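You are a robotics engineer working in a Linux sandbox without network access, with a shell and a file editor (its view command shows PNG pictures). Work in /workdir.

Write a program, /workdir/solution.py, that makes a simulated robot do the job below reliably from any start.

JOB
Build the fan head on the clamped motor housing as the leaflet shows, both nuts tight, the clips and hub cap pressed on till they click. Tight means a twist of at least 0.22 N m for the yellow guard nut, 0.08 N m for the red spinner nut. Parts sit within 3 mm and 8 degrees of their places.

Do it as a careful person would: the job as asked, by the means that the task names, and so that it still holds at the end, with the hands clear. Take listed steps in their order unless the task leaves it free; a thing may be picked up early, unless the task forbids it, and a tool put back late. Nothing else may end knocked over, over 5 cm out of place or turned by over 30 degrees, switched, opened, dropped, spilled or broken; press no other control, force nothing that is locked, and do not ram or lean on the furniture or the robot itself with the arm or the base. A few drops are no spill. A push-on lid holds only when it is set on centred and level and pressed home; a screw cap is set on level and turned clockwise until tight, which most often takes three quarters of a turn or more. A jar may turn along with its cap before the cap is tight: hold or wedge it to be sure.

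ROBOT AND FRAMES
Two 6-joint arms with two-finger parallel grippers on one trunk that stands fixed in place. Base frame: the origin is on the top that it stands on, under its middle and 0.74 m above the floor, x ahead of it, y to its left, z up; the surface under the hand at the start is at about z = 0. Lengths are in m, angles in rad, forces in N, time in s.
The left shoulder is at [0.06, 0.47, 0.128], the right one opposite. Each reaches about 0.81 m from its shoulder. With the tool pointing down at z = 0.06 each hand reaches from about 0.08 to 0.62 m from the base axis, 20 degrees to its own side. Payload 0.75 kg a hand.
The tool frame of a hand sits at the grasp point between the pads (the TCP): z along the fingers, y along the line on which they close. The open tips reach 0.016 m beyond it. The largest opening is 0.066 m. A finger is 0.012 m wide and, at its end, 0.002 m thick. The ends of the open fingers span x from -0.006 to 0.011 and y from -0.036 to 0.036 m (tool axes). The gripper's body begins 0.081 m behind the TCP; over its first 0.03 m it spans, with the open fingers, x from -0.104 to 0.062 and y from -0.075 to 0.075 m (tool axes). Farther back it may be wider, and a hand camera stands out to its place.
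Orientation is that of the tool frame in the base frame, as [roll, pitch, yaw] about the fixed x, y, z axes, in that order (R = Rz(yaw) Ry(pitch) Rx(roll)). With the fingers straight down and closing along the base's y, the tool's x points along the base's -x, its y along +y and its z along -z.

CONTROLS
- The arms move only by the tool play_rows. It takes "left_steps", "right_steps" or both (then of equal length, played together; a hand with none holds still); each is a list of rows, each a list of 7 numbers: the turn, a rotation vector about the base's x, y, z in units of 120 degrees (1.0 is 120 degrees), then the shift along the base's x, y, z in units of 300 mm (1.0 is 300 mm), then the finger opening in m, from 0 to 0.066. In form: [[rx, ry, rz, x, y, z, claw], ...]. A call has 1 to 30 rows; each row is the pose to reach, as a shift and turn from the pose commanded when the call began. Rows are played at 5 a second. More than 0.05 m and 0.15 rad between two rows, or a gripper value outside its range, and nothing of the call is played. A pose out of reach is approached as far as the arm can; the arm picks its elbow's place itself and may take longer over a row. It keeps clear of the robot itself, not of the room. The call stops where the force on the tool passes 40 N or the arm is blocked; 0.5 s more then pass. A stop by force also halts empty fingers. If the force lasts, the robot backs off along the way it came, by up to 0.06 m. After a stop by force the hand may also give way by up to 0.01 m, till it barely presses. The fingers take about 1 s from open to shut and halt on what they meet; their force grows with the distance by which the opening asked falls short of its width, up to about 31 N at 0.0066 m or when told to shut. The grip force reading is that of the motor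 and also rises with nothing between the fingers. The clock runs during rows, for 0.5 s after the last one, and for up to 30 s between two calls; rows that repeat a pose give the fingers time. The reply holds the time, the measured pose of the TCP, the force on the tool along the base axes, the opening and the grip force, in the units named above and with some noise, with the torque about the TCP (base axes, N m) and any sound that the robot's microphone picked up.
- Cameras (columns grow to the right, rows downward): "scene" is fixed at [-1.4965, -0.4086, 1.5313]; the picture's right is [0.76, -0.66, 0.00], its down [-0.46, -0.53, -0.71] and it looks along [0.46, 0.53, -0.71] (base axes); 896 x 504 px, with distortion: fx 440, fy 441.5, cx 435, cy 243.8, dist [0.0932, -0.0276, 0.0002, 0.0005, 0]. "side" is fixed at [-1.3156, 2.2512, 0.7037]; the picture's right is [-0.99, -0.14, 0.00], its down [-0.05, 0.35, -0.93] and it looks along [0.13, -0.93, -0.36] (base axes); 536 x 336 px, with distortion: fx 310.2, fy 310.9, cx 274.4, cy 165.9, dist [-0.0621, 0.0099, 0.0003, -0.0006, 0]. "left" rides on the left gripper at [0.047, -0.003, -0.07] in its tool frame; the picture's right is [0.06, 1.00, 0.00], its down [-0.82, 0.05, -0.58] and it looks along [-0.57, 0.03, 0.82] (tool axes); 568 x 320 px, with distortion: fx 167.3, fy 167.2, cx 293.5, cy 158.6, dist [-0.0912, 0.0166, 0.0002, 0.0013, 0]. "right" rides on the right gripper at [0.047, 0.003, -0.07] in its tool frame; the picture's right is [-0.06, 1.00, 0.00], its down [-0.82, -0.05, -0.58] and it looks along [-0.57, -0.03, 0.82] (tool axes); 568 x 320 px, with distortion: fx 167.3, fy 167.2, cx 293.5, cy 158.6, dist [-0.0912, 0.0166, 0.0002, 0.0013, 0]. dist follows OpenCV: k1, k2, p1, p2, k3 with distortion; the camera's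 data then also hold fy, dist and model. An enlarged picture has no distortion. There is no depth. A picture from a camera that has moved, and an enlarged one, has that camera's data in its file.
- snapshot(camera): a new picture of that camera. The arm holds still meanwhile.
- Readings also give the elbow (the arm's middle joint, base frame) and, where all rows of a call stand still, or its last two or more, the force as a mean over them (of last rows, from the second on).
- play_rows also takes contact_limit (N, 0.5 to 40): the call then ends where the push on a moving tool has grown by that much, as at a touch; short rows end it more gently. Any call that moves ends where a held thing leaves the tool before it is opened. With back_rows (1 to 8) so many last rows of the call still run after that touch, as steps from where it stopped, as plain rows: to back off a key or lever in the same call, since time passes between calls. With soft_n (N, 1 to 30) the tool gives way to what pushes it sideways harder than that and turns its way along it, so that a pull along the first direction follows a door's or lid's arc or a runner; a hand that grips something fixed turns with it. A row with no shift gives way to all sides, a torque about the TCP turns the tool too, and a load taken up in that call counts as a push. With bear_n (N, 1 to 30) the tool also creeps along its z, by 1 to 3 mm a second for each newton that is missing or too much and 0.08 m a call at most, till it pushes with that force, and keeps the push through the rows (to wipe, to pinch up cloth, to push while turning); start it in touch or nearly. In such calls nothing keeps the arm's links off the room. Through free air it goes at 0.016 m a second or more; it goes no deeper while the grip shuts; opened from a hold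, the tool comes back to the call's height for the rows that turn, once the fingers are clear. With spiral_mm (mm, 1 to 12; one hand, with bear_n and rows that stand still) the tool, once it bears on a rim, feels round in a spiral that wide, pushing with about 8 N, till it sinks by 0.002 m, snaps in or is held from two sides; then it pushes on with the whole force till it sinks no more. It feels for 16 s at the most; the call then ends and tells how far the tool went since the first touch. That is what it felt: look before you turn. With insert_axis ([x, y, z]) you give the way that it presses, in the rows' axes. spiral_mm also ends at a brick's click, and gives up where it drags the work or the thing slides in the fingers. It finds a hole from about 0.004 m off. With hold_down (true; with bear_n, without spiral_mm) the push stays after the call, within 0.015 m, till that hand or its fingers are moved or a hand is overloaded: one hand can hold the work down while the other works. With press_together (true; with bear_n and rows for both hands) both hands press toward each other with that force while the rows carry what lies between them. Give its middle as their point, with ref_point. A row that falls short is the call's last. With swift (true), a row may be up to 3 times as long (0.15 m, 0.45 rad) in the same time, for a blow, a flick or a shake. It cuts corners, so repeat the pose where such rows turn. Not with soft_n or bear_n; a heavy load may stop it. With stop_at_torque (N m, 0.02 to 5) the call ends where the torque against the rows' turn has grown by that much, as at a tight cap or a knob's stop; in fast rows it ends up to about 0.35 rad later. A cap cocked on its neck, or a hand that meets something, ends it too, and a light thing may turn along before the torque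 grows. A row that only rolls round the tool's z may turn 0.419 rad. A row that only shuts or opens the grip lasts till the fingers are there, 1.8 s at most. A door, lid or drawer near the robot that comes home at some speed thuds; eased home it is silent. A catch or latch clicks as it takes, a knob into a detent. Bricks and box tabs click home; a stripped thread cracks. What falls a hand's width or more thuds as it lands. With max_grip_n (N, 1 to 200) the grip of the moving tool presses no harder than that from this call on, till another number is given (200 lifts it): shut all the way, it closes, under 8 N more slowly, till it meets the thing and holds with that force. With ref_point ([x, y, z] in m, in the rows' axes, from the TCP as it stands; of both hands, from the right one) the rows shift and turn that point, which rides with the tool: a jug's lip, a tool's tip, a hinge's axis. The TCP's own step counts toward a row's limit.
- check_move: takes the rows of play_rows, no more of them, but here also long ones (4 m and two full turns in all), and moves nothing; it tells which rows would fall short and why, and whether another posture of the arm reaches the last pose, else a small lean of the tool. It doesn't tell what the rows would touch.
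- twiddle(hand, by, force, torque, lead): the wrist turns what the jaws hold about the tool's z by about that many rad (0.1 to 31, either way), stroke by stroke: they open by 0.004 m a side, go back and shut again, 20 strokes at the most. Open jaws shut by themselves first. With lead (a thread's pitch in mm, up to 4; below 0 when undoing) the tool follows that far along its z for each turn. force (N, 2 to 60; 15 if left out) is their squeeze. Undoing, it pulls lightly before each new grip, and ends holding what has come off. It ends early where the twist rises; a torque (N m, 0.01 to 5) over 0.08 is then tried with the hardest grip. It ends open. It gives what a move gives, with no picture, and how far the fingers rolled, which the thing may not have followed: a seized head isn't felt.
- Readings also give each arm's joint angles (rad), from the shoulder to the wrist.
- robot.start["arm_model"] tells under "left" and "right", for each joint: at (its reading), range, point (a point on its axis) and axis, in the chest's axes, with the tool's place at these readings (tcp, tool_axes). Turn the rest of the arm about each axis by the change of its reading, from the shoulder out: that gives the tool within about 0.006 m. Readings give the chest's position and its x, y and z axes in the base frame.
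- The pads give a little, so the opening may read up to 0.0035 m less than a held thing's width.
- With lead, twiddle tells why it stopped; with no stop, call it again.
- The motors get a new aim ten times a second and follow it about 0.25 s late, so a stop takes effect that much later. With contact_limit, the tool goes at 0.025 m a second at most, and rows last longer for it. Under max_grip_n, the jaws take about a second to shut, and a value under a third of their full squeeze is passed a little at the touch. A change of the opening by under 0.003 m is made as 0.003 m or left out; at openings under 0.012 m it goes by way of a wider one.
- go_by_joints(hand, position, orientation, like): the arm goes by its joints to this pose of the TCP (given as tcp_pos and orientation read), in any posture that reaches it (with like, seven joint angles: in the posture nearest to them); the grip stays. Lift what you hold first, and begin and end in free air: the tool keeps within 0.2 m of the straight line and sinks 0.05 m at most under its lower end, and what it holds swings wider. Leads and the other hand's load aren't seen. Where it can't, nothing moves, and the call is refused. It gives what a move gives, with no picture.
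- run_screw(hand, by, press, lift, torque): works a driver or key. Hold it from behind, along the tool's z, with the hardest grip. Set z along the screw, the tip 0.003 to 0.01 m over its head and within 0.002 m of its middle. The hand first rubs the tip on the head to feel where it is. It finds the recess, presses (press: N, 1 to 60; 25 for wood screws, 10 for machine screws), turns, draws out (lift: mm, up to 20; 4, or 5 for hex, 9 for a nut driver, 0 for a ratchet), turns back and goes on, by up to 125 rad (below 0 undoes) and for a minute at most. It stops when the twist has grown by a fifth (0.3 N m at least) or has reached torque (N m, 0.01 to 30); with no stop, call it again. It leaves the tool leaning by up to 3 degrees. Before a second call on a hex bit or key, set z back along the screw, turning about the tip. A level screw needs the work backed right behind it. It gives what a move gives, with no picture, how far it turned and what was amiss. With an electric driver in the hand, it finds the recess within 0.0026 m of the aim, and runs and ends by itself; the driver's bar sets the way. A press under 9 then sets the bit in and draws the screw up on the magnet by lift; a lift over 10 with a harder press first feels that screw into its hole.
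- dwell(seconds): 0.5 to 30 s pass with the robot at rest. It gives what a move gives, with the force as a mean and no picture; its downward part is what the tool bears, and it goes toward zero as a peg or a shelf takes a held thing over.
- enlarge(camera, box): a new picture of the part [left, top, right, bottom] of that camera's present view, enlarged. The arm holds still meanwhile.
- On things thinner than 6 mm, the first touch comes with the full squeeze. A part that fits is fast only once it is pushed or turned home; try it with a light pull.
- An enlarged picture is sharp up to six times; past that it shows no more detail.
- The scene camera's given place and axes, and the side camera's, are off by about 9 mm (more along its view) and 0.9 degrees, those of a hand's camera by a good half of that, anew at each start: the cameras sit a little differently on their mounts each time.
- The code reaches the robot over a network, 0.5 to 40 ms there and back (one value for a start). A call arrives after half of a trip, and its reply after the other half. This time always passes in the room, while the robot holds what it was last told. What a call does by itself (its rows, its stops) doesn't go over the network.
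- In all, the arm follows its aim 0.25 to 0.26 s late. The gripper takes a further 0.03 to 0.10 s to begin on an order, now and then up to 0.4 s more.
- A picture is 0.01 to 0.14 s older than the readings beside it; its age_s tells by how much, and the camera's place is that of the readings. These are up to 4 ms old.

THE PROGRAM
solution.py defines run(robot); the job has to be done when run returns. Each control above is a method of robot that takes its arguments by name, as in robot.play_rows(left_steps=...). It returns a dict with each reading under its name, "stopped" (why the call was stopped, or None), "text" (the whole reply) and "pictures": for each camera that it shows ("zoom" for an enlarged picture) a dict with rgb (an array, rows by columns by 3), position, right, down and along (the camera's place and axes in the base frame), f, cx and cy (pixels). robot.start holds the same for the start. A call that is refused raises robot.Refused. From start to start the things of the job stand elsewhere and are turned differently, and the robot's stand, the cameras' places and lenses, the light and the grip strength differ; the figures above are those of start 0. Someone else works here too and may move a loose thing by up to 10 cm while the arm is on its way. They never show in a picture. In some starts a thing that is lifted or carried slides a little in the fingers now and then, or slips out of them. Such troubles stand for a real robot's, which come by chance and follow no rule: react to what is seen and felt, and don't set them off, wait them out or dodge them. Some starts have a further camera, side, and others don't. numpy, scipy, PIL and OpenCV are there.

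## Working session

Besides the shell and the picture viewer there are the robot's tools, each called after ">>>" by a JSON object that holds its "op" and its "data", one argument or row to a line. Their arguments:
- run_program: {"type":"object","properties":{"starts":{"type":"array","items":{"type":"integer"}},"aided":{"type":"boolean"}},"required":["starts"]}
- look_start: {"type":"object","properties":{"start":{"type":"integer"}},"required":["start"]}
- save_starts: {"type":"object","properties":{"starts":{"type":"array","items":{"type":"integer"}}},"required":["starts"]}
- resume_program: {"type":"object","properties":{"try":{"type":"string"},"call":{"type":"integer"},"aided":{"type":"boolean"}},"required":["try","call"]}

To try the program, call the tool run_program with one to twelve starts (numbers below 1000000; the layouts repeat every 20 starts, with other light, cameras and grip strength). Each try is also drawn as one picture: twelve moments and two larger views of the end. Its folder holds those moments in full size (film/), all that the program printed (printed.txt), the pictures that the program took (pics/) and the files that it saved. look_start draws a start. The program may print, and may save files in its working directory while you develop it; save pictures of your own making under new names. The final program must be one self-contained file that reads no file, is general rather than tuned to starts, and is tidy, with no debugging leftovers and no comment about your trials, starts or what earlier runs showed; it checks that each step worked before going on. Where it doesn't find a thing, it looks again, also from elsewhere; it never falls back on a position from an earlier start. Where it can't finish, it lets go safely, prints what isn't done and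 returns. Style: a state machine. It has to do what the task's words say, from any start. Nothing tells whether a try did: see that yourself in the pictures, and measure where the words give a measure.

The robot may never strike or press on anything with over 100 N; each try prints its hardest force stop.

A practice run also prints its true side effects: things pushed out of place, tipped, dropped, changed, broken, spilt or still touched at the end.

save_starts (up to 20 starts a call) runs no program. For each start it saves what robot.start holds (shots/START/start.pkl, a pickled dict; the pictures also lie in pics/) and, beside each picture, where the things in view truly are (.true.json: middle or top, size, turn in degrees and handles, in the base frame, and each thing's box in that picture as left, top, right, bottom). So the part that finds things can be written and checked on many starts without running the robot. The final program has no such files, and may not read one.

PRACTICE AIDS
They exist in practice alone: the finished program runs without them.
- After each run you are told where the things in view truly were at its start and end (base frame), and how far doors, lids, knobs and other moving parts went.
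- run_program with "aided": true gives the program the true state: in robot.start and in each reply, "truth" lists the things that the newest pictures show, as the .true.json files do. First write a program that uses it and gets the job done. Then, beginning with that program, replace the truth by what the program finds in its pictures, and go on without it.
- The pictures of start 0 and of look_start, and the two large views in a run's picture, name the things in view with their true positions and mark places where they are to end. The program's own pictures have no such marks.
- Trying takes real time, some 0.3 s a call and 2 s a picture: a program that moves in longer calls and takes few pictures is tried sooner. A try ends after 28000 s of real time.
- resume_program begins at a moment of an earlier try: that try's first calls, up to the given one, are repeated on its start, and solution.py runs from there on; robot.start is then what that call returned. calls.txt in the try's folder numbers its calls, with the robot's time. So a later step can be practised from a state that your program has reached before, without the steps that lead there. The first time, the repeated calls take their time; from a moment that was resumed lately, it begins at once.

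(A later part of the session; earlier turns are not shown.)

```bash
cd /workdir && cat src/b_shapes.py | sed -n 250,470p; cat src/d_world.py
```

```text
    def draw(self, out):
        out.ring(self.eye_out, 0.0, 'any', count=36, where=lambda a: np.cos(a) > -0.6)
        out.ring(self.eye_out, self.eye_low, 'any', 'near', count=36, where=lambda a: np.cos(a) > -0.6)
        out.ring(self.eye_in, 0.0, 'white', count=14, hole=True)
        x, y = self.tab_end, self.tab_half
        z = self.tab_low if out.eye[0] > x else self.tab_top
        out.line((x, -0.007, z), (x, 0.007, z), (1, 0, 0), 'any', 10)
        for side in (-1, 1):
            z = self.tab_low if side * out.eye[1] > y else self.tab_top
            out.line((-0.002, side * y, z), (0.007, side * y, z), (0, side, 0), 'any', 6)


class Motor(Shape):
    name = 'fan motor'
    period = keyed = math.pi
    radius, flat, body_top, bevel, foot, foot_inset = 0.014, 0.0111, 0.0371, 0.001, 0.0051, 0.0002
    collar, collar_top = 0.008, 0.0472
    shaft, top = 0.003, 0.077
    size = 0.014
    cue = Cue('brass', 0.044, (0, 0.008, 1), (0.013, 0.022, -1))
    solids = ((0, 0, 0.0072, 0.039, 0.0465), (0, 0, 0.0025, 0.047, 0.077))
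    bulk = [(0, 0, radius, 0, top)]     # wide all the way up, lest the shaft pass between the points of a hull
    hold = Hold(2 * collar, 0.0395, 0.007)
    fit = Fit(0.0485, 0.0372, yaw=math.pi / 2)

    def draw(self, out):
        out.ring(self.collar, self.collar_top, 'any', count=28)
        out.ring(self.collar, self.body_top, 'brass', 'near', count=24)
        out.flanks(self.collar, self.body_top + 0.001, self.collar_top - 0.001, 'any', count=5)
        out.flanks(self.shaft, self.collar_top + 0.001, self.collar_top + 0.014, 'any', count=8)
        self.section(out, 0.0, self.body_top - self.bevel, 'any', None)
        self.section(out, 0.0, self.foot, 'dark', 'near', hole=True)
        self.section(out, self.foot_inset, 0.0, 'dark', 'near')

    def section(self, out, inset, z, kind, half, hole=False):
        """The outline of the body: a circle with two flats."""
        out.ring(self.radius - inset, z, kind, half, count=48, hole=hole, where=lambda a: np.abs(np.sin(a)) < 0.74)
        for side in (-1, 1):
            y = side * (self.flat - inset)
            out.line((-0.0075, y, z), (0.0075, y, z), (0, -side if hole else side, 0), kind, 10,
                     half is None or side * (out.eye[1] - y) > 0.01)


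class GuardNut(Shape):
    name = 'yellow guard nut'
    radius, bore, top, bevel, crown = 0.0263, 0.0195, 0.0121, 0.0007, 0.0255
    size, rough = radius, 0.0003
    cue = Cue('yellow', 0.008, (0, 0.012, -0.5), (0.018, 0.027, 1), (0.033, 0.042, -0.5))
    bulk = [(0, 0, radius, 0, top)]
    hold = Hold(2 * radius, 0.0045, 0.007, spare=0.014)
    fit = Fit(0.0738, 0.0119, clear=0.0517, rest=0.008, thread=Thread(0.0025, 0.15, 0.3, 0.42))

    def draw(self, out):
        out.drum(self.radius, self.top, 'yellow', self.bevel)
        out.ring(self.bore, self.top, 'yellow', 'near', hole=True, where=lambda a: self.sees_through(out.eye, a, 1))
        out.ring(self.bore, 0.0, 'yellow', 'far', hole=True, where=lambda a: self.sees_through(out.eye, a, 0))
        out.ring(self.bore, self.top, 'bright', 'far', hole=True)

    def sees_through(self, eye, angles, level):
        points = np.c_[np.cos(angles) * self.bore, np.sin(angles) * self.bore, np.full(len(angles), level * self.top)]
        sight = eye - points
        other = points + sight * (1 - 2 * level) * self.top / sight[:, 2:]
        return np.linalg.norm(other[:, :2], axis=1) < self.bore - 0.001


class Rotor(Shape):
    name = 'teal rotor'
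    period = 2 * math.pi / 3
    hub, bore, top, bevel = 0.0159, 0.00315, 0.01936, 0.00165
    blade = np.array([[17.5, 12.6, 10.1], [29.4, 24.0, 10.5], [42.8, 38.2, 10.0], [52.9, 42.1, 9.4], [64.1, 38.3, 8.1],
                      [73.6, 26.1, 6.7], [77.3, 8.7, 5.2], [73.3, -7.5, 3.6], [65.2, -17.0, 2.7], [54.6, -21.6, 2.3],
                      [39.5, -20.6, 1.9], [18.7, -12.4, 1.8]]) / 1000
    size = 0.079
    cue = Cue('teal', 0.008, (0, 0.016, 0.5), (0.035, 0.072, 1.0), (0.083, 0.1, -1.5))
    solids = ((0, 0, 0.0135, 0.001, 0.018),)
    bulk = [(0, 0, hub, 0, top)] + around(3, 0.05, 0.2, 0.032, 0, 0.0105)
    hold = Hold(2 * hub, 0.0120, 0.0065)
    fit = Fit(0.0472, 0.0298)

    def draw(self, out):
        out.ring(self.bore, self.top, 'bright', hole=True, count=24)
        out.ring(self.hub, self.top - self.bevel, 'bright', 'near', count=32)
        for third in range(3):
            corners = self.blade @ turn(UP * third * self.period).T
            for first, second in zip(corners, corners[1:]):
                out.line(first, second, np.cross(UP, second - first) / length(second - first), 'teal', 3)


class SpinnerNut(Shape):
    name = 'red spinner nut'
    radius, top, bevel = 0.0121, 0.015, 0.0034
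    size, rough = radius, 0.0004
    cue = Cue('red', 0.009, (0, 0.011, 1), (0.018, 0.027, -1))
    bulk = [(0, 0, radius, 0, top)]
    hold = Hold(2 * radius, 0.0035, 0.008)
    fit = Fit(0.0203, 0.0095, rest=0.007, thread=Thread(0.00125, 0.08, 0.13, 0.2))

    def draw(self, out):
        out.drum(self.radius, self.top, 'red', self.bevel)


class Clip(Shape):
    name = 'blue guard clip'
    radius, top, bevel, crown = 0.00745, 0.014, 0.0015, 0.006
    size = radius
    cue = Cue('blue', 0.008, (0, 0.007, 1), (0.014, 0.022, -1))
    bulk = [(0, 0, radius, 0, top)]
    hold = Hold(2 * radius, 0.004, 0.008)
    fit = Fit(0.0, 0.009, rest=0.007, play=0.0018, snaps=True)

    def draw(self, out):
        out.drum(self.radius, self.top, 'blue', self.bevel)
        out.ring(self.radius, self.top - self.bevel, 'any', count=24)
        out.ring(self.crown, self.top, 'any', count=20)


class HubCap(Shape):
    name = 'teal hub cap'
    radius, top, bevel = 0.0214, 0.0144, 0.0015
    badge_in, badge_out, badge_z = 0.0109, 0.0140, 0.0144
    size = radius
    cue = Cue('teal', 0.009, (0, 0.02, 1), (0.028, 0.04, -2))
    bulk = [(0, 0, radius, 0, top)]
    hold = Hold(2 * radius, 0.004, 0.008)
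    fit = Fit(0.0402, 0.0108, rest=0.0018, snaps=True)

    def draw(self, out):
        out.drum(self.radius, self.top, 'teal', self.bevel)
        out.ring(self.badge_in, self.badge_z, 'teal', count=24)
        out.ring(self.badge_out, self.badge_z, 'teal', count=24, hole=True)


class Leaflet(Shape):
    """The card leans back along its x; its origin is the middle of its foot."""
    name = 'leaflet'
    period = 0.6
    half, top, slant, prop = 0.21, 0.265, 0.45, 0.193
    size, rough = 0.25, 0.001
    cue = StripCue('pale', half, (0.002, 0.07, 1), (-0.04, -0.002, -1))

    def draw(self, out):
        crest = np.array([self.top * math.tan(self.slant), 0, self.top])
        left = np.array([0, self.half, 0])
        out.line(-left, left, -crest, 'white', 40)
        out.line(crest - left, crest + left, crest, 'white', 16)
        for side in (-1, 1):
            out.line(side * left, side * left + crest * 0.25, side * left, 'white', 10)
            out.line(side * left + crest * 0.25, side * left + crest, side * left, 'white', 10)

    def hide(self, eye, points, margin=0.0):
        faces = [(-math.cos(self.slant), 0, math.sin(self.slant), 0), (1, 0, 0, self.prop),
                 (0, 1, 0, self.half), (0, -1, 0, self.half), (0, 0, 1, self.top)]
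        return behind_block(faces, eye, points, margin)

    def distance(self, points):
        x, y, z = points.T
        before = z * math.sin(self.slant) - x * math.cos(self.slant)
        return box_distance(np.maximum(before, x - self.prop), np.abs(y) - self.half, z - self.top)


class Stand(Shape):
    """The robot's own mast and the feet of its arms."""
    size = top = 0.6
    bulk = [(0, 0, 0.016, 0, top), (0, 0, 0.036, 0, 0.1), (0, 0, 0.053, 0, 0.045), (0.06, 0.47, 0.07, 0, 0.15), (0.06, -0.47, 0.07, 0, 0.15)]


class Fingers(Shape):
    """The two finger ends, in the tool's frame."""
    name = 'fingers'
    period = math.pi
    tip, near, far, gap, thickness = 0.016, 0.0087, -0.0010, -0.00016, 0.002
    middle = (near + far) / 2
    back_x, back_y, outer_x, outer_y = -0.362, 0.101, 0.198, 0.442     # slopes of the edges away from the tip

    def __init__(self, opening):
        self.opening = opening

    def draw(self, out):
        for side in (-1, 1):
            inner = side * (self.opening / 2 + self.gap)
            near, far = np.array([self.near, inner, self.tip]), np.array([self.far, inner, self.tip])
            corner = near + [0, side * self.thickness, 0]
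            back = np.array([self.back_x, side * self.back_y, -1])
            outer = np.array([self.outer_x, side * self.outer_y, -1])
            out.line(near - [0.001, 0, 0], far + [0.001, 0, 0], UP, 'dark', 8)
            out.line(far + back * 0.002, far + back * 0.030, (-1, 0, 0), 'dark', 14)
            out.line(corner + outer * 0.001, corner + outer * 0.022, (0, side, 0), 'dark', 14)

    def hide(self, eye, points, margin=0.0006):
        hidden = np.zeros(len(points), bool)
        half = self.opening / 2
        for side in (-1, 1):
            finger = np.array([(0, 0, 1, 0), (-1, 0, -self.back_x, -self.far), (1, 0, self.outer_x, self.near),
                               (0, -side, -self.back_y, -half), (0, side, self.outer_y, half + self.thickness)])
            finger[:, 3] += finger[:, 2] * self.tip
            carriage = [(1, 0, 0, 0.021), (0, 0, 1, -0.034), (0, -side, 0, -half - 0.012)]
            hidden |= behind_block(finger, eye, points, margin) | behind_block(carriage, eye, points, margin)
        return hidden

    def hull(self):
        """Points all over the fingers, the gripper's body and the wrist."""
        points = []
        for rise in (0, 0.004, 0.008, 0.013, 0.019, 0.026, 0.034, 0.044, 0.056, 0.07, 0.085):
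            for x in np.linspace(self.far + self.back_x * rise, self.near + self.outer_x * rise, 3):
                for y in (0, min(self.thickness + self.outer_y * rise, 0.075 - self.opening / 2)):
                    points += [(x, side * (self.opening / 2 + y), self.tip - rise) for side in (-1, 1)]
        points += [(x, y, z) for x in np.linspace(-0.104, 0.062, 10) for y in np.linspace(-0.075, 0.075, 9)
                   for z in (-0.081, -0.125) if z > -0.1 or x in (-0.104, 0.062) or abs(y) == 0.075]
        points += [(x, y, -0.062) for x in (0.035, 0.066) for y in (-0.022, 0.022)]
        points += [(x, y, -0.21) for x in (-0.045, 0.045) for y in (-0.045, 0.045)]
        return np.array(points)

# ---------------------------------------------------------------- what is known about arms and things

class Unknown:
    """A few numbers that the pictures are to tell, with how far off they may be at first."""

    def __init__(self, sigma):
        self.sigma = np.array(sigma, float)
        self.value = np.zeros(len(sigma))
        self.index = None


class Thing(Unknown):
    """A shape that rests near the frame `anchor`, on the bench or on the thing `base`."""

    def __init__(self, shape, anchor, base=None, shift=0.02, spin=0.2, rise=0.0002, tilt=0.001):
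        super().__init__([shift, shift, rise, tilt, tilt, spin if shape.period else 1e-5])
        self.shape, self.anchor, self.base = shape, anchor, base

    @property
    def frame(self):
        own = nudged(self.anchor, self.value)
        return own if self.base is None else self.base.frame @ own

    @property
    def stack(self):
        return [self] + ([] if self.base is None else self.base.stack)

    @property
    def position(self):
        return self.frame[:3, 3]


class Calibration(Unknown):
    """How an arm truly differs from its readings: joint offsets, camera mount, and the stand of its foot."""

    def __init__(self, start, side):
        super().__init__([0.025, 0.01, 0.01, 0.07, 0.045, 0.07] + [0.003, 0.003, 0.007, 0.005, 0.005, 0.005]
                         + [0.005, 0.005, 0.004, 0.006, 0.006])
        self.chain = Chain(start, side)
        self.drawn_mount = inverse(tool_reading(start, side)) @ camera_pose(start['pictures'][side])

    @property
    def mount(self):
        return nudged(self.drawn_mount, self.value[6:12])

    @property
    def stand(self):
        return nudged(pose(self.chain.shoulder), np.r_[self.value[12:], 0]) @ pose(-self.chain.shoulder)

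    def tool(self, angles):
        return self.stand @ self.chain.forward(angles + self.value[:6])[0]

    def angles_for(self, tool, near):
        angles = self.chain.solve(inverse(self.stand) @ tool, near + self.value[:6])
        return None if angles is None else angles - self.value[:6]

    def camera(self, angles):
        """The camera's pose, and how it moves in its own axes with each of the unknowns."""
        tool, jacobian, _ = self.chain.forward(angles + self.value[:6])
        mount = self.mount
        camera = self.stand @ tool @ mount
        back = tool[:3, :3].T
        joints = carry_step(inverse(mount)) @ np.vstack([back @ jacobian[:3], back @ jacobian[3:]])
        stand = carry_step(inverse(camera) @ pose(self.chain.shoulder))[:, :5]
        return camera, np.hstack([joints, np.eye(6), stand])


class World:
    """Weighs all sightings together to place the things and to calibrate the arms."""
    VIEW_NOISE = np.diag([0.00015] * 3 + [0.0006] * 3) ** 2
    SHAPE_NOISE = np.diag([0.0001] * 3 + [0.003] * 3) ** 2

    def __init__(self):
        self.unknowns, self.records = [], []
        self.covariance = np.zeros((0, 0))

    def admit(self, unknown):
        known, more = len(self.covariance), len(unknown.sigma)
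        unknown.index = np.arange(known, known + more)
        self.unknowns.append(unknown)
        self.covariance = np.pad(self.covariance, (0, more))
        self.covariance[unknown.index, unknown.index] = unknown.sigma ** 2
        return unknown

    def doubt(self, unknown):
        return np.sqrt(self.covariance[unknown.index, unknown.index])

    def linearise(self, calibration, angles, thing):
        """The thing's frame in the camera's axes (the tool's, if there is no thing), its slopes and its noise."""
        if thing is None:
            frame = inverse(calibration.mount)
            return frame, -carry_step(calibration.mount), calibration.index[6:12], self.SHAPE_NOISE * 0.25
        camera, slopes = calibration.camera(angles)
        back = inverse(thing.frame)
        carry = carry_step(back @ camera)
        slopes = np.hstack([-carry @ slopes, np.eye(6)] + [carry_step(back @ base.frame) for base in thing.stack[1:]])
        index = np.concatenate([unknown.index for unknown in (calibration, *thing.stack)])
        return inverse(back @ camera), slopes, index, carry @ self.VIEW_NOISE @ carry.T + self.SHAPE_NOISE

    def expect(self, view, thing):
        """Where the view should show the thing, and how uncertain that is."""
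        frame, slopes, index, noise = self.linearise(view.calibration, view.angles, thing)
        return frame, slopes @ self.covariance[np.ix_(index, index)] @ slopes.T + noise

    def expect_at(self, view, frame, shift, spin):
        """The same for a new thing at `frame`, which this very view hints at to within `shift`."""
        camera, slopes = view.calibration.camera(view.angles)
        frame = inverse(camera) @ frame
        slopes, index = carry_step(inverse(frame)) @ slopes, view.calibration.index
        spread = slopes @ self.covariance[np.ix_(index, index)] @ slopes.T + np.diag([1, 1, 0.001, 0.005, 0.005, spin]) ** 2
        across = np.linalg.svd(inverse(frame)[None, :3, 3])[2][1:] @ np.eye(3, 6)
        gain = spread @ across.T @ np.linalg.inv(across @ spread @ across.T + shift ** 2 * np.eye(2))
        spread = spread - gain @ across @ spread
        return frame, (spread + spread.T) / 2

    def record(self, sighting, thing):
        view = sighting.view
        noise = self.linearise(view.calibration, view.angles, thing)[3]
        soften = np.linalg.inv(np.eye(6) + sighting.information @ noise)
        self.records.append((view.calibration, view.angles, thing, sighting.frame,
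                             soften @ sighting.information, soften @ sighting.pull))

    def discard(self, calibration):
        """Drops all that one arm has seen."""
        self.records = [record for record in self.records if record[0] is not calibration]
        self.solve()

    def solve(self):
        sigma = np.concatenate([unknown.sigma for unknown in self.unknowns])
        for attempt in range(6):
            hessian = np.diag(sigma ** -2.0)
            gradient = -np.concatenate([unknown.value for unknown in self.unknowns]) / sigma ** 2
            for calibration, angles, thing, seen, information, pull in self.records:
                frame, slopes, index, _ = self.linearise(calibration, angles, thing)
                miss = step_between(frame, seen)
                weight = 1 / (1 + miss @ information @ miss / 40) if attempt else 1.0
                hessian[np.ix_(index, index)] += weight * slopes.T @ information @ slopes
                gradient[index] += weight * slopes.T @ (information @ miss + pull)
            self.covariance = np.linalg.inv(hessian * sigma * sigma[:, None]) * sigma * sigma[:, None]
            step = self.covariance @ gradient
            for unknown in self.unknowns:
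                unknown.value += step[unknown.index]
            if attempt and np.abs(step).max() < 0.002:
                break
```

```bash
cd /workdir && cat src/f_bench.py src/g_eyes.py
```

```text
# ---------------------------------------------------------------- the bench: what is on it, and ways across it

class Part:
    """One thing on the bench; `thing` is where it rests, and None while it is held or not found."""

    def __init__(self, shape, step=0, base=None, bearing=0.0):
        self.shape, self.step, self.base, self.thing = shape, step, base, None
        self.place = shape.fit and level_pose(0, 0, 0, bearing) @ level_pose(shape.fit.out, 0, shape.fit.z, shape.fit.yaw)
        self.mounted, self.fastened = base is None, False
        self.last_seen = None
        self.mishaps = []       # poses of a tool in which taking or mounting it went wrong

    @property
    def seat(self):
        """Where it is to end."""
        frame = self.thing.frame if self.mounted else self.base.seat @ self.place
        return level_pose(*frame[:3, 3], yaw_of(frame))

    def sits(self, height):
        """Whether it is on its mate, less than `height` above its seat."""
        offset = self.thing.position - self.seat[:3, 3]
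        return length(offset[:2]) < 4 * self.shape.fit.play and -0.003 < offset[2] < height

    @property
    def lodged(self):
        return self.sits(self.shape.fit.mouth)


class Held:
    """A part in a hand, kept in the camera's axes."""

    def __init__(self, part, arm):
        self.part, self.shape, self.calibration = part, part.shape, arm.calibration
        self.in_camera = inverse(arm.lens.camera) @ part.thing.frame

    @property
    def in_tool(self):
        return self.calibration.mount @ self.in_camera

    def fills(self, width):
        """Whether the part may be what keeps the fingers this far apart."""
        return -0.003 < width - self.shape.hold.width < 0.003

    def hull(self):
        return apply(self.in_tool, [(x + ring * math.cos(angle), y + ring * math.sin(angle), low)
                                    for x, y, radius, low, _ in self.shape.bulk for ring in np.arange(radius, 0, -0.02)
                                    for angle in np.linspace(0, 2 * math.pi, 3 + int(ring / 0.004), endpoint=False)])


class Obstacle:
    def __init__(self, shape, frame):
        self.shape, self.position, self.back = shape, frame[:3, 3].tolist(), inverse(frame)


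def clearance(points, obstacles, enough=0.03):
    """The least gap between the points and the obstacles, if it is less than `enough`."""
    gap, columns = enough, np.ascontiguousarray(points.T)
    low, high = columns.min(1).tolist(), columns.max(1).tolist()
    for obstacle in obstacles:
        (x, y, z), shape = obstacle.position, obstacle.shape
        span, top = 1.3 * shape.size + gap, z + shape.top + gap
        if low[0] - span < x < high[0] + span and low[1] - span < y < high[1] + span and low[2] < top:
            near = (columns[2] < top) & ((columns[0] - x) ** 2 + (columns[1] - y) ** 2 < span ** 2)
            if near.any():
                gap = min(gap, shape.distance(apply(obstacle.back, points[near])).min())
    return gap


def headroom(points, obstacles):
    """The least gap that the points leave to the obstacles as they go straight up."""
    return clearance((points + np.arange(0.015, 0.13, 0.015)[:, None, None] * UP).reshape(-1, 3), obstacles)


class Bench:
    ROOM = 0.02     # kept between a travelling hand and everything else

    def __init__(self, robot, parts):
        self.world = World()
        self.arms = [Arm(robot, side, self.world) for side in ('left', 'right')]
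        self.parts = parts

    def put(self, part, frame, **doubts):
        part.thing = self.world.admit(Thing(part.shape, frame, **doubts))

    def mate(self, part, frame, rise=0.0025, tilt=0.02):
        """Notes that the part sits on its base, about at `frame`."""
        base, spin = part.base.thing, 0.015 if part.shape.keyed else 0.04
        self.put(part, inverse(base.frame) @ frame, base=base, shift=part.shape.fit.play, rise=rise, tilt=tilt, spin=spin)

    def loosen(self, part):
        """Allows for the part to have been nudged."""
        thing = part.thing
        self.put(part, nudged(thing.anchor, thing.value), base=thing.base, shift=0.003, spin=0.05, rise=thing.sigma[2], tilt=thing.sigma[3])

    @staticmethod
    def forget(part):
        if part.thing:
            part.last_seen, part.thing = part.thing.position, None

    def obstacles(self, *but):
        known = [part for part in self.parts if part.thing and part not in but]
        return [Obstacle(Stand(), np.eye(4))] + [Obstacle(part.shape, part.thing.frame) for part in known]

    @staticmethod
    def hull(arm, opening=0.0):
        points = Fingers(max(opening, arm.width)).hull()
        return points if arm.held is None else np.vstack([points, arm.held.hull()])

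    def viewpoint(self, arm, target, height, facing=None, slant=0.42):
        """An easy pose from which the camera sees the point `target`, the finger tips `height` above it."""
        bearing = arm.polar(pose(target))[1]
        obstacles, hull = self.obstacles(), self.hull(arm)
        options = []
        for extra in (0, 0.03, 0.06, 0.1):
            for swing in np.arange(-2.4, 2.5, 0.4):
                back = heading(bearing + swing) * (math.tan(slant) * (0.086 + height + extra) - 0.047)
                upright = tool_pose(target - back + UP * (height + extra + Fingers.tip), bearing + swing)
                tool = arm.eased(upright)
                gap = clearance(apply(tool, hull), obstacles)
                wish = 0 if facing is None else 3 * wrap(bearing + swing - facing) ** 2
                lean = length(step_between(upright, tool)[3:])
                options.append((arm.strain(tool) + wish + 30 * extra + 20 * lean ** 2 + 1000 * max(0, self.ROOM - gap), tool))
        return min(options, key=RATING)[1]

    def travel(self, arm, goal, opening=None):
        """Takes the hand up, across and down to `goal`, high enough to clear loose parts wherever they are."""
        start, obstacles, hull = arm.tool, self.obstacles(), self.hull(arm, opening or 0.0)
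        loose = [part for part in self.parts if not (part.mounted and part.thing) and not (arm.held and arm.held.part is part)]
        clutter = max([0.02] + [min(part.shape.top, 0.09) for part in loose])
        best = (-math.inf, None)
        for height in np.arange(min(start[2, 3], goal[2, 3]), 0.36, 0.02):
            first, last = (raised(tool, max(0, height - tool[2, 3])) for tool in (start, goal))
            for bends, across in enumerate(arm.crossings(first, last)):
                gaps = [min(points[:, 2].min() - clutter, clearance(points, obstacles))
                        for points in (apply(tool, hull) for tool in across)]
                merit = min(min(gaps), self.ROOM) - 0.0004 * bends
                if merit > best[0] and all(arm.stretch(tool)[0] < arm.REACH + 0.002 for tool in across):
                    best = (merit, first, across, last)
                if min(gaps) >= self.ROOM or min(gaps[0], gaps[-1]) == min(gaps):
                    break
            if best[0] > self.ROOM - 0.001:
                break
        if best[0] < 0.004:
            raise Trouble(f'the {arm.side} arm has no free way')
        _, first, across, last = best
        up = [arm.eased(tool) for tool in arm.sweep(start, first, 0.02)[:-1]]
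        down = [arm.eased(tool) for tool in arm.sweep(last, goal, 0.02)[:-1]] + [goal] if last[2, 3] > goal[2, 3] else []
        if not arm.follow(up + across[not first[2, 3] > start[2, 3]:] + down, opening=opening):
            raise Trouble(f'the {arm.side} arm was stopped on its way')

    def park(self, arm):
        place = arm.chain.shoulder * [1, 0.9, 0] + [0.26, 0, 0.21]
        if length(arm.tool[:3, 3] - place) > 0.03:
            self.travel(arm, tool_pose(place, 0.0))

    def make_way(self, arm):
        for other in self.arms:
            if other is not arm:
                self.park(other)

# ---------------------------------------------------------------- looking

class Eyes:
    """Finds and measures things with the hand cameras."""
    # Lookouts of the left hand (x, y, facing, lean), mirrored for the right; they are tried a round at a time.
    LOOKOUTS = [[(0.27, 0.10, 0.0, 0.5), (0.20, 0.20, 0.0, 0.0), (0.37, 0.27, 0.0, 0.0), (0.30, 0.10, -1.57, 0.0)],
                [(0.30, 0.32, 1.4, 0.0), (0.22, 0.30, -1.57, 0.0), (0.36, 0.10, 0.0, 0.15), (0.25, 0.16, -0.4, 0.65)]]
    LOOKOUT_HEIGHT = 0.28
    # How far a held part may move: along the pads, across them and up, then about these axes (nan: by its sag).
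    GRIPPED = (0.0007, 0.0007, 0.0004, 0.004, 0.004, 0.04)
    STAYED = (0.00015, 0.00015, 0.00015, 0.003, 0.003, 0.004)
    SLID = (0.0006, 0.0003, 0.002, math.nan, 0.025, 0.06)
    KNOCKED = (0.0015, 0.0003, 0.002, math.nan, 0.1, 0.06)

    def __init__(self, bench):
        self.bench, self.world = bench, bench.world

    def hiders(self, arm, view, subject, margin=0.0):
        """Tests for the points, in the camera's axes, that the fingers, a held part or other things hide."""
        camera = view.camera
        blocks = [(Fingers(view.opening), arm.calibration.mount, 0.0006 + margin / 2)]
        blocks += [(other.shape, other.back @ camera, margin) for other in self.bench.obstacles(subject)]
        if arm.held and arm.held.part is not subject:
            blocks.append((arm.held.shape, inverse(arm.held.in_camera), margin))
        return [lambda spots, shape=shape, back=back, extra=extra: shape.hide(back[:3, 3], apply(back, spots), extra)
                for shape, back, extra in blocks]

    def sight(self, arm, part, guesses):
        """Fits the part to one new close-up, from each guess (its frame in the camera's axes, and the spread)."""
        hiders, pixels = self.hiders(arm, arm.lens, part), []
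        for frame, spread in guesses:
            edges = Edges(arm.lens, part.shape, frame, hiders)
            play = 2.5 * np.sqrt(np.einsum('ijk,kl,ijl->ij', edges.motion, spread, edges.motion)) + 3
            pixels += [edges.pixels - play, edges.pixels + play] * (len(edges) >= 10)
        if not pixels:
            return []
        zoom = EDGE_NOISE * length(guesses[0][0][:3, 3]) / arm.lens.focal[0] / part.shape.rough
        view = arm.close_up(np.vstack(pixels), zoom)
        hiders = self.hiders(arm, view, part)
        sightings = [Sighting(view, part.shape, frame, spread, hiders) for frame, spread in guesses]
        return [sighting for sighting in sightings if sighting.convincing]

    def record(self, sighting, thing):
        self.world.record(sighting, thing)
        self.world.solve()

    def look(self, arm, part):
        """Measures a resting part from where the hand is; tells whether it was seen where it should be."""
        sightings = self.sight(arm, part, [self.world.expect(arm.lens, part.thing)])
        if sightings:
            self.record(sightings[0], part.thing)
        return bool(sightings)

    def find(self, arm, part):
        """The same for a loose part, which may be a little off where it was."""
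        if self.look(arm, part):
            return True
        self.bench.loosen(part)
        return self.look(arm, part)

    def circle(self, arm, part, height, swings):
        """Looks at the part from several sides; yields from each whether it was seen."""
        target = part.thing.position + UP * part.shape.top
        for swing in swings:
            self.bench.travel(arm, self.bench.viewpoint(arm, target, height, arm.polar(pose(target))[1] + swing), arm.OPEN)
            yield self.look(arm, part)

    def inspect(self, arm, part):
        """Looks at the part from where the hand is and, if need be, from two other sides."""
        return self.look(arm, part) or any(self.circle(arm, part, 0.06, (0.9, -0.9)))

    def sight_fingers(self, arm):
        frame, spread = self.world.expect(arm.lens, None)
        fingers = Fingers(arm.width)
        pixels = Edges(arm.lens, fingers, frame).pixels
        return Sighting(arm.close_up(np.vstack([pixels - 12, pixels + 12])), fingers, frame, spread)

    def look_at_fingers(self, arm):
        """Finds how the camera sits on the hand; where the fingers do not stand out clearly, tries from elsewhere."""
        sightings = [self.sight_fingers(arm)]
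        for tool in [tool for other, tool in self.lookouts(None) if other is arm][1:5]:
            if sightings[-1].share > 0.96:
                break
            self.bench.make_way(arm)
            self.bench.travel(arm, tool, arm.OPEN)
            sightings.append(self.sight_fingers(arm))
        best = max(sightings, key=lambda sighting: sighting.share)
        if not best.certain:
            raise Trouble(f'the {arm.side} camera does not see the fingers')
        self.record(best, None)

    def regard(self, arm, *changes):
        """Measures the held part anew; of the ways in which it may have moved, a later one has to fit clearly better."""
        held = arm.held
        tool = inverse(held.in_tool)
        pads = apply(tool, (0.003, 0, Fingers.tip - held.shape.hold.depth / 2))
        carry = carry_step(level_pose(*pads, math.atan2(-tool[0, 1], tool[1, 1])))
        spreads = [np.diag(np.where(np.isnan(change), held.shape.hold.sag, change)) ** 2 for change in changes]
        best = None
        for sighting in self.sight(arm, held.part, [(held.in_camera, carry @ spread @ carry.T) for spread in spreads]):
            if best is None or sighting.count > 1.15 * best.count + 2:
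                best = sighting
        if best:
            held.in_camera = best.frame
        return best is not None

    def spot(self, arm, view, part):
        """Looks closely at the places where a whole picture hints at the part; tells whether one of them is it."""
        shape, others = part.shape, self.bench.obstacles(part)
        chart = Chart(view, shape.cue, self.hiders(arm, view, part, 0.004))
        places = (place for place in chart.peaks(np.clip(shape.size, 0.02, 0.06))
                  if clearance(np.array([[*place, 0.005]]), others) > 0.002)
        turns = math.ceil((shape.period or 0) / 0.36) or 1
        for x, y in itertools.islice(places, 3):
            frames = [level_pose(x, y, 0, (shape.period or 0) * (i - turns // 2) / turns) for i in range(turns)]
            sightings = self.sight(arm, part, [self.world.expect_at(arm.lens, frame, 0.002 + 0.06 * shape.size, 0.1) for frame in frames])
            best = max(sightings, key=lambda sighting: sighting.share * sighting.count, default=None)
            if best and best.certain:
                seen = best.view.camera @ best.frame
                eye = best.view.camera[:3, 3]
                foot = eye + (seen[:3, 3] - eye) * eye[2] / (eye[2] - seen[2, 3])
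                if clearance(foot[None] + UP * 0.005, others) > 0.004:
                    self.bench.put(part, level_pose(*foot, yaw_of(seen)), shift=0.05)
                    self.record(best, part.thing)
                    return True
        return False

    def lookouts(self, near):
        """Arms and poses to search from; those round the point `near` come first."""
        if near is not None:
            target = near * [1, 1, 0]
            arm = min(self.bench.arms, key=lambda arm: length(target - arm.chain.shoulder))
            for swing in (0.0, 1.5, -1.5):
                yield arm, self.bench.viewpoint(arm, target, 0.2, arm.polar(pose(target))[1] + swing, slant=0.2)
        arms = sorted(self.bench.arms, key=lambda arm: abs(arm.tool[1, 3]))
        for lookouts in self.LOOKOUTS:
            for arm in arms:
                side = np.sign(arm.chain.shoulder[1])
                for x, y, facing, lean in lookouts:
                    yield arm, arm.eased(tool_pose((x, side * y, self.LOOKOUT_HEIGHT), side * facing, lean))
            arms.reverse()

    def search_seat(self, part):
        """Looks whether a part that was lost near its seat has stayed there."""
        seat, mouth = part.seat, part.shape.fit.mouth
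        if length((part.last_seen - seat[:3, 3])[:2]) < 0.03 + part.shape.hold.out and part.last_seen[2] > 0.06:
            arm = min(self.bench.arms, key=lambda arm: length(arm.tool[:3, 3] - seat[:3, 3]))
            self.bench.mate(part, raised(seat, mouth / 2), rise=mouth / 3, tilt=0.1)
            if not self.inspect(arm, part):
                self.bench.forget(part)
                part.last_seen = part.last_seen * [1, 1, 0]

    def search(self, parts):
        """Looks from one place after another till all these parts are found."""
        for part in parts:
            if part.thing is None and part.last_seen is not None and part.base and part.base.thing:
                self.search_seat(part)
        parts = [part for part in parts if part.thing is None]
        if not parts:
            return
        for arm, tool in self.lookouts(parts[0].last_seen):
            self.bench.make_way(arm)
            self.bench.travel(arm, tool, opening=arm.OPEN)
            view, missed = arm.picture(), set()
            for part in parts:
                if part.thing is None and part.shape.name not in missed and not self.spot(arm, view, part):
                    missed.add(part.shape.name)
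            if not missed:
                return
        raise Trouble('not found: ' + ', '.join(sorted(missed)))

    def calibrate(self, arm, housing, guards):
        """Looks at the housing and the nearest guard from several sides, which tells how the arm truly stands."""
        guard = min(guards, key=lambda part: length(part.thing.position - arm.chain.shoulder))
        self.bench.make_way(arm)
        seen = 0
        for part, height, swing in ((guard, 0.15, 0), (housing, 0.12, -0.9), (housing, 0.08, 0.9), (guard, 0.11, 1.2), (guard, 0.11, -1.2)):
            target = part.thing.position + UP * part.shape.top / 2
            self.bench.travel(arm, self.bench.viewpoint(arm, target, height, arm.polar(pose(target))[1] + swing))
            seen += self.look(arm, guard) + self.look(arm, housing)
        return seen >= 5
```

```bash
cd /workdir && cat src/h_plan.py src/c_fit.py; cat dev/mk.sh; ls dev
```

```text
# ---------------------------------------------------------------- choosing parts, arms and grips

class Station:
    """A place where a part is taken or left, with what stands round it and the height that it is come to from."""
    LEANS = (0.0, 0.15, -0.15, 0.3, -0.3, 0.45, -0.45, 0.62, -0.62)
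    STEEP_LEANS = (0.72, -0.72, -0.82)      # to reach under the fan
    FACINGS = 24

    def __init__(self, shape, frame, obstacles, mishaps=(), seat=False):
        self.shape, self.frame, self.seat = shape, frame, seat
        self.mishaps = [tool for tool in mishaps if length(tool[:3, 3] - frame[:3, 3]) < shape.size + shape.top + 0.04]
        middle = apply(frame, [UP * shape.top / 2])
        self.obstacles = [other for other in obstacles if clearance(middle, [other]) > 0]
        self.hull = Fingers(shape.hold.width + 0.006 if seat else shape.hold.opening).hull()
        self.rise = shape.fit.clear + 0.004 if seat else 0.02
        self.known = {}

    def grips(self):
        """Poses of the tool, in the part's frame, that grip it. A nut's upright grip has it on the wrist's axis."""
        hold = self.shape.hold
        corners = [(x, 0, Fingers.tip) for x in (Fingers.far, Fingers.near)]
        for lean in self.LEANS + (() if self.seat else self.STEEP_LEANS):
            pad = np.array([0.0 if self.shape.fit.thread and not lean else 0.0033, 0, Fingers.tip - hold.depth / 2])
            tool = tool_pose((0, 0, 0), 0.0, lean)
            tool[:3, 3] = -apply(tool, pad) * [1, 1, 0] + UP * (hold.floor - apply(tool, corners)[:, 2].min())
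            for facing in np.arange(self.FACINGS) * 2 * math.pi / self.FACINGS:
                if not (hold.out and abs(wrap(facing - math.pi / 4, math.pi / 2)) < 0.3):
                    for side in (-1, 1) if hold.out else (0,):
                        yield lean, side, facing, level_pose(0, 0, 0, facing) @ tool @ pose((0, side * hold.out, 0))

    def touches(self):
        """Poses of the tool, in the part's frame, with the shut finger tips on its top; their long edge stays level."""
        for lean in (0.0, 0.06, -0.06, 0.12, -0.12, 0.2, -0.2):
            tool = pose(rotation=pointing_down(0.0) @ turn([lean, 0, 0]))
            tool[:3, 3] = UP * self.shape.top - apply(tool, (Fingers.middle, -0.01 * tool[2, 1], Fingers.tip))
            for facing in np.arange(self.FACINGS) * 2 * math.pi / self.FACINGS:
                yield abs(lean), level_pose(0, 0, 0, facing) @ tool

    def strain(self, arm, tool):
        strain = arm.strain(tool)
        if strain == math.inf:
            return strain
        shun = sum(3 * math.exp(-3 * length(step_between(mishap, tool)[3:]) ** 2) for mishap in self.mishaps)
        return max(strain, arm.strain(raised(tool, self.rise))) + 12 * (1 + tool[2, 2]) + shun

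    def access(self, tool):
        """The gap left on the way to this pose, and for how far that way has to run along the fingers, under something."""
        points = apply(tool, self.hull)
        gap = min(clearance(points + UP * 0.002, self.obstacles), points[self.hull[:, 2] < -0.02, 2].min())
        best = (min(gap, headroom(points, self.obstacles)) if gap > 0.001 else gap, 0.0)
        for depth in () if self.seat or tool[2, 2] < -0.95 else (0.045, 0.075):
            if gap > 0.001 and best[0] < min(gap, 0.006):
                drawn = [points - tool[:3, 2] * (depth - short) for short in (0.03, 0.015, 0.0)]
                gap = min(gap, 0.006, clearance(np.vstack(drawn), self.obstacles))
                best = max(best, (min(gap, headroom(drawn[-1], self.obstacles)), depth), key=RATING)
        return best

    def crowding(self, tool):
        gap = self.access(tool)[0]
        return 5 * math.exp(-gap / 0.005) if gap > 0.001 else math.inf

    def easiest(self, arm, options):
        """Of options (kind, tool pose, choice), the effort and choice of each kind's easiest."""
        best = {}
        for strain, kind, tool, choice in sorted(((self.strain(arm, option[1]), *option) for option in options), key=RATING):
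            to_beat = best.get(kind, (math.inf,))[0]
            if strain + 0.2 < to_beat:
                effort = strain + self.crowding(tool)
                if effort < to_beat:
                    best[kind] = effort, choice
        return best

    def ways(self, arm, keyed):
        """The easiest grip of each kind; grips of one kind differ only by a turn that the part may be given."""
        if (arm, keyed) not in self.known:
            self.known[arm, keyed] = self.easiest(arm, [
                ((lean, side, keyed and round(wrap(facing + 0.001, keyed), 2)), self.frame @ grip, grip)
                for lean, side, facing, grip in self.grips() if not (lean and self.seat and self.shape.fit.thread)])
        return self.known[arm, keyed]

    def best_turn(self, arm):
        """The effort and turn with which the arm best leaves here what it holds."""
        period = self.seat and self.shape.keyed or 2 * math.pi / self.FACINGS
        turns = [level_pose(0, 0, 0, period * i) for i in range(round(2 * math.pi / period))]
        options = [(None, self.frame @ turned @ inverse(arm.held.in_tool), turned) for turned in turns]
        return self.easiest(arm, options).get(None, (math.inf, None))


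class Move:
    """Taking a part with one arm and grip from one station to another; with no source, pushing it where it is."""

    def __init__(self, effort=math.inf, part=None, arm=None, grip=None, source=None, station=None):
        self.effort, self.part, self.arm, self.grip, self.source, self.station = effort, part, arm, grip, source, station

    def depth(self):
        return self.source.access(self.source.frame @ self.grip)[1] if self.source else 0.0

    def short_of_grip(self, distance):
        """The pose of the tool this far above its grip, or back along the fingers if the part lies under something."""
        tool = self.part.thing.frame @ self.grip
        return self.arm.eased(withdrawn(tool, distance) if self.depth else raised(tool, distance))

    def __lt__(self, other):
        return self.effort < other.effort


class Planner:
    DETOUR = 4.0    # effort of setting a part down and gripping it anew
    SPOTS = [(x, y) for x in np.arange(0.10, 0.5, 0.04) for y in np.arange(-0.36, 0.37, 0.04)]

    def __init__(self, bench):
        self.bench = bench

    def scene(self, part):
        """What stands on the bench when this part's turn has come."""
        earlier = [other for other in self.bench.parts if other.step < part.step and not other.mounted]
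        return self.bench.obstacles(part, *earlier) + [Obstacle(other.shape, other.seat) for other in earlier]

    def source(self, part, later=False):
        return Station(part.shape, part.thing.frame, self.scene(part) if later else self.bench.obstacles(part), part.mishaps)

    def seat(self, part):
        return Station(part.shape, part.seat, self.scene(part), part.mishaps, seat=True)

    def ease(self, station):
        """The effort of the easiest grip there."""
        return min((effort for arm in self.bench.arms for effort, _ in station.ways(arm, None).values()), default=math.inf)

    def route(self, part, source, station):
        keyed = part.shape.keyed if station.seat else None
        moves = [Move(effort + station.ways(arm, keyed)[kind][0], part, arm, grip, source, station)
                 for arm in self.bench.arms for kind, (effort, grip) in source.ways(arm, keyed).items()
                 if kind in station.ways(arm, keyed)]
        return min(moves, default=Move())

    def spots(self, part, arms):
        """Free places on the bench, now and later; those that the given arms reach best come first."""
        shape, obstacles = part.shape, self.bench.obstacles(part) + self.scene(part)
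        ring = np.array([heading(angle) * shape.size + UP * z for angle in np.arange(0, 6.28, 0.4) for z in (0.005, 0.05, 0.09)])
        rated = []
        for spot in self.SPOTS:
            gap = clearance(ring + [*spot, 0], obstacles, 0.07)
            if gap > 0.03 and clearance(np.array([[*spot, 0.005]]), obstacles, 2 * shape.size) > shape.size:
                reaches = [length(spot - arm.chain.shoulder[:2]) for arm in arms]
                rated.append((sum(max(0, reach - 0.5, 0.34 - reach) for reach in reaches) - gap, spot))
        return [Station(shape, level_pose(*spot, 0), obstacles) for _, spot in sorted(rated, key=RATING)[:8]]

    def detour(self, part, source, seat):
        """The best move to a free place from which the part can then be taken to its seat."""
        takers, givers = ([arm for arm in self.bench.arms if station.ways(arm, None)] for station in (source, seat))
        teams = [[arm] for arm in takers if arm in givers] or [self.bench.arms]
        best = Move()
        for team in teams if takers else []:
            for station in self.spots(part, team)[:8 // len(teams)]:
                move = self.route(part, source, station)
                if move < best:
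                    move.effort += self.DETOUR + self.route(part, station, seat).effort
                    best = min(best, move)
        return best

    def thrust(self, part, seat):
        """The most upright way to bear on the part."""
        options = [(lean, part.thing.frame @ touch, touch) for lean, touch in seat.touches()]
        return min((Move(effort + 15 * lean, part, arm, touch, None, seat) for arm in self.bench.arms
                    for lean, (effort, touch) in seat.easiest(arm, options).items()), default=Move())

    def plan(self, part):
        source, seat = self.source(part), self.seat(part)
        if part.shape.fit.snaps and part.sits(0.004):
            return self.thrust(part, seat)
        move = self.route(part, source, seat)
        return move if move.effort < self.ease(source) + self.DETOUR + 1 else min(move, self.detour(part, source, seat))

    def allot(self, parts):
        """Gives like parts those of their bases that suit them best; returns the part to take next."""
        lodged = [part for part in parts if part.lodged]
        if lodged or len(parts) == 1:
            return (lodged or parts)[0]
        bases, seats = [part.base for part in parts], [self.seat(part) for part in parts]
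        efforts = [[min(self.route(part, source, seat).effort, 2 * self.DETOUR) + length((source.frame - seat.frame)[:2, 3]) ** 2
                    for seat in seats] for part, source in zip(parts, map(self.source, parts))]
        order = min(itertools.permutations(range(len(parts))), key=lambda order: sum(row[i] for row, i in zip(efforts, order)))
        for part, i in zip(parts, order):
            part.base = bases[i]
        return min(((row[i], part) for part, row, i in zip(parts, efforts, order)), key=RATING)[1]

    def clear_up(self, parts):
        """A move for one of these parts that would be hard to get at when its turn has come, if there is one."""
        for part in parts:
            source = self.source(part)
            if self.ease(self.source(part, later=True)) > self.ease(source) + self.DETOUR / 2:
                move = self.detour(part, source, self.seat(part))
                if move.part:
                    return move
        return None

    def stowage(self, arm):
        """The best free place to set down what the arm holds."""
        options = [(station.best_turn(arm)[0], station) for station in self.spots(arm.held.part, [arm])]
        effort, station = min(options, key=RATING, default=(math.inf, None))
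        if effort == math.inf:
            raise Trouble(f'there is no free place for the {arm.held.shape.name}')
        return station

# ---------------------------------------------------------------- fitting shapes to pictures

def colour_map(rgb, kind):
    """Per pixel, how much there is of what an edge of this kind encloses."""
    if kind == 'any':
        return np.log(rgb + 15)
    if kind == 'white':
        return np.log(rgb[..., 2] + 25)
    if kind == 'bright':
        return np.log(rgb.sum(-1) / 3 + 20) * 1.5
    if kind == 'dark':
        return -np.log(rgb.max(-1) + 15)
    if kind == 'pale':
        return colour_map(rgb, 'grey') * np.clip((rgb.min(-1) - 50) / 35, 0, 1) * np.clip(2 - 2 * colour_map(rgb, 'teal'), 0, 1)
    red, green, blue = np.moveaxis(rgb / (rgb.sum(-1, keepdims=True) + 15), -1, 0)
    amount, low, high = {
        'blue': lambda: (blue - np.maximum(red, green), -0.05, 0.16),
        'teal': lambda: (np.minimum(green, blue) - red, -0.08, 0.12),
        'red': lambda: (red - green - 1.5 * np.abs(green - blue), 0.06, 0.34),
        'grey': lambda: (blue - red, -0.19, -0.05),
        'yellow': lambda: (np.minimum(red, green) - blue, 0.11, 0.26),
        'brass': lambda: (np.minimum(red, green) - blue, 0.10, 0.24)}[kind]()
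    return np.clip((amount - low) / (high - low), 0, 1)


def drop(inner, outer, kind):
    """How well two values of a colour map, on either side of an edge, suit an edge of this kind."""
    return 0.7 * np.linalg.norm(inner - outer, axis=-1) if kind == 'any' else inner - outer


class Edges:
    """The edge points of a shape that a view should show, with the shape at `frame` in the camera's axes."""

    def __init__(self, view, shape, frame, hiders=()):
        eye = inverse(frame)[:3, 3]
        outline = Outline(eye)
        shape.draw(outline)
        points, along, outward, kinds, seen = outline.arrays()
        spots = apply(frame, points)
        seen = seen & ~behind_cylinders(shape.solids, eye, points)
        self.drawn = int(seen.sum())
        seen &= spots[:, 2] > 0.4 * np.abs(spots[:, :2]).max(1)
        for hider in hiders:
            seen &= ~hider(spots)
        self.index = np.flatnonzero(seen & view.inside(view.project(spots), 4))
        self.points, self.kinds = points[self.index], kinds[self.index]
        self.pixels = view.project(spots[self.index])
        tangent = view.project(apply(frame, self.points + along[self.index] * 1e-4)) - self.pixels
        normal = tangent[:, ::-1] * [1, -1] / (np.linalg.norm(tangent, axis=1)[:, None] + 1e-12)
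        outer = view.project(apply(frame, self.points + outward[self.index] * 1e-4)) - self.pixels
        self.normals = normal * np.where(np.sum(normal * outer, 1) < 0, -1, 1)[:, None]
        self.motion = np.stack([view.project(apply(nudged(frame, step * 1e-4), self.points)) - self.pixels
                                for step in np.eye(6)], -1) / 1e-4
        self.slopes = np.einsum('ij,ijk->ik', self.normals, self.motion)

    def __len__(self):
        return len(self.index)

    def agreement(self, view, steps, blur):
        """For each candidate step of the shape, how well the picture's edges lie under the outline."""
        total = np.zeros(len(steps))
        for kind in set(self.kinds):
            mine = self.kinds == kind
            image = view.smoothed(kind, blur)
            spots = self.pixels[mine] + np.einsum('ijk,lk->lij', self.motion[mine], steps)
            reach = self.normals[mine] * max(1.5, 1.2 * blur)
            drops = drop(view.sample(spots - reach, image), view.sample(spots + reach, image), kind)
            total += (np.tanh(drops / 0.3) * view.inside(spots)).sum(1)
        return total / len(self)

    def locate(self, view, reach):
        """Offsets along the normals at which the picture has these edges, and which were found."""
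        offsets = np.arange(-reach - 4, reach + 4.01, 0.5)
        across = self.normals[:, ::-1] * [1, -1]
        spots = self.pixels[:, None] + offsets[:, None] * self.normals[:, None]
        profiles = sum(view.sample(spots + shift * across[:, None]) for shift in (-1.5, -0.5, 0.5, 1.5)) / 4
        drops = np.zeros((len(self), len(offsets) - 16))
        for kind in set(self.kinds):
            amounts = colour_map(profiles[self.kinds == kind], kind)
            drops[self.kinds == kind] = drop(amounts[:, 5:-11], amounts[:, 11:-5], kind)
        best = np.argmax(np.tanh(drops / 0.6) * np.exp(-0.35 * (offsets[8:-8] / reach) ** 2), 1)
        rows = np.arange(len(self))
        window = profiles[rows[:, None], best[:, None] + np.arange(17)]
        contrast = window[:, 3] - window[:, 13]
        levels = np.einsum('ijk,ik->ij', window, contrast)
        slope = (levels[:, :-2] - levels[:, 2:])[:, 3:12]
        weight = np.maximum(slope - 0.5 * slope.max(1, keepdims=True), 0) + 1e-9
        found = (drops[rows, best] > 0.1) & (best > 0) & (best < drops.shape[1] - 1)
        return offsets[8 + best] + weight @ np.arange(-2, 2.01, 0.5) / weight.sum(1), found


class Sighting:
    """A shape fitted to one view: its frame in the camera's axes, and what the edges tell about it."""

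    def __init__(self, view, shape, guess, spread, hiders=()):
        self.view, self.shape, self.frame = view, shape, guess
        self.share, self.count, self.drawn = 0.0, 0, 0
        self.information, self.pull = np.zeros((6, 6)), np.zeros(6)
        self.search(spread, hiders)
        self.refine(guess, np.linalg.inv(spread + 1e-12 * np.eye(6)), hiders)

    @property
    def convincing(self):
        return self.share > 0.55 and self.count >= 14

    @property
    def certain(self):
        """Good enough to tell a thing that was not known to be there."""
        return self.share > 0.65 and self.count > 0.4 * self.drawn

    def search(self, spread, hiders):
        """Coarse to fine, along the few motions that shift the outline most."""
        for _ in range(6):
            edges = Edges(self.view, self.shape, self.frame, hiders)
            if len(edges) < 6:
                return
            root = np.linalg.cholesky(spread + 1e-14 * np.eye(6))
            _, sizes, modes = np.linalg.svd(edges.slopes @ root / math.sqrt(len(edges)), full_matrices=False)
            if sizes[0] < 0.8:
                return
            blur = 1.0
            while np.prod(2 * np.floor(3 * sizes / blur) + 1) > 4000:
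                blur *= math.sqrt(2)
            ticks = [np.arange(-(3 * size // blur), 3 * size // blur + 1) * blur / max(size, 1e-9) for size in sizes]
            grid = np.stack(np.meshgrid(*ticks), -1).reshape(-1, 6)
            grid = grid[np.sum(grid ** 2, 1) <= 11]
            steps = grid @ modes @ root.T
            score = edges.agreement(self.view, steps, blur) - 0.004 * np.sum(grid ** 2, 1)
            self.frame = nudged(self.frame, steps[np.argmax(score)])
            if blur == 1.0:
                return
            left = root @ modes.T * np.minimum(1, 0.8 * blur / np.maximum(sizes, 1e-9))
            spread = left @ left.T

    def refine(self, guess, stiffness, hiders):
        for reach, tolerance in ((5, 3.0), (3, 2.0), (3, 1.5), (2.5, 1.5)):
            edges = Edges(self.view, self.shape, self.frame, hiders)
            if len(edges) < 6:
                return
            offsets, found = edges.locate(self.view, reach)
            so_far, step = step_between(guess, self.frame), np.zeros(6)
            for _ in range(4):
                misses = offsets - edges.slopes @ step
                weights = found * np.maximum(1 - (misses / tolerance) ** 2, 0) ** 2
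                weighted = edges.slopes.T * weights / EDGE_NOISE ** 2 * min(1.0, 60 / len(edges))
                information = weighted @ edges.slopes
                step = np.linalg.solve(information + stiffness, weighted @ offsets - stiffness @ so_far)
            self.frame = nudged(self.frame, step)
        misses = offsets - edges.slopes @ step
        good = found & (np.abs(misses) < 1.2)
        self.edges, self.offsets, self.good = edges, offsets, good
        self.count, self.share, self.drawn = int(good.sum()), float(good.mean()), edges.drawn
        self.information, self.pull = information, weighted @ misses


class Chart:
    """The bench top seen from above, for finding where a picture hints at a shape."""
    CELL = 0.003
    X, Y = np.meshgrid(np.arange(-0.12, 0.74, CELL), np.arange(-0.62, 0.62, CELL), indexing='ij')

    def __init__(self, view, cue, hiders):
        spots = apply(inverse(view.camera), np.c_[self.X.ravel(), self.Y.ravel(), np.full(self.X.size, cue.height)])
        pixels = view.project(spots)
        seen = (spots[:, 2] > 0.5 * np.abs(spots[:, :2]).max(1)) & view.inside(pixels)
        for hider in hiders:
            seen[seen] = ~hider(spots[seen])
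        seen = seen.reshape(self.X.shape).astype(np.float32)
        amount = view.sample(pixels.reshape(*self.X.shape, 2), view.smoothed(cue.kind, 0.5)) * seen
        ticks = np.arange(-84, 85) * self.CELL
        self.score = np.zeros(self.X.shape)
        for area, weight in cue.stencil(*np.meshgrid(ticks, ticks, indexing='ij')):
            kernel = (area / area.sum()).astype(np.float32)
            cover, total = (cv2.filter2D(image, -1, kernel, borderType=cv2.BORDER_CONSTANT) for image in (seen, amount))
            self.score += np.where(cover > 0.5, weight * total / np.maximum(cover, 0.5), -1)

    def peaks(self, apart, least=0.22):
        """The best places, best first."""
        score = self.score.copy()
        while score.max() > least:
            best = np.unravel_index(np.argmax(score), score.shape)
            yield self.X[best], self.Y[best]
            score[np.hypot(self.X - self.X[best], self.Y - self.Y[best]) < apart] = 0
# usage: mk.sh [checkpoint-path]
cd /workdir; (cat src/*.py dev/devlib.py dev/x4.py; echo "RESUME = '$1'") > solution.py; python3 -c "import solution"
a.png
a2.py
a3.py
a4.py
b.png
ba.py
ba1.pkl
ba2.pkl
ba2.py
ck.py
cover.py
devlib.py
e1.py
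e2.py
e3.py
e4.py
e5.py
e6.py
e7.py
e8.py
ed.py
f1.py
f2.py
g1.py
g2.py
g3.py
geo.pkl
geo.py
grid.py
h1.py
h2.py
h3.py
kin.py
lay.py
lay2.py
lays.py
lg.sh
lin.pkl
lin.py
lin2.py
m0.png
m1.png
m2.png
m3.png
mk.sh
mkx.sh
mont.py
o1.txt
o2.txt
off.py
ortho.py
pin.py
pin2.py
plot.py
presses.py
refit.py
s.sh
see.sh
sim.py
simall.sh
sum.py
sv.py
t.py
tamps.py
tcam.py
tr.py
tune.py
x1.py
x2.py
x3.py
x4.py
x5.py
x6.py
xlib.py
xp.py
```

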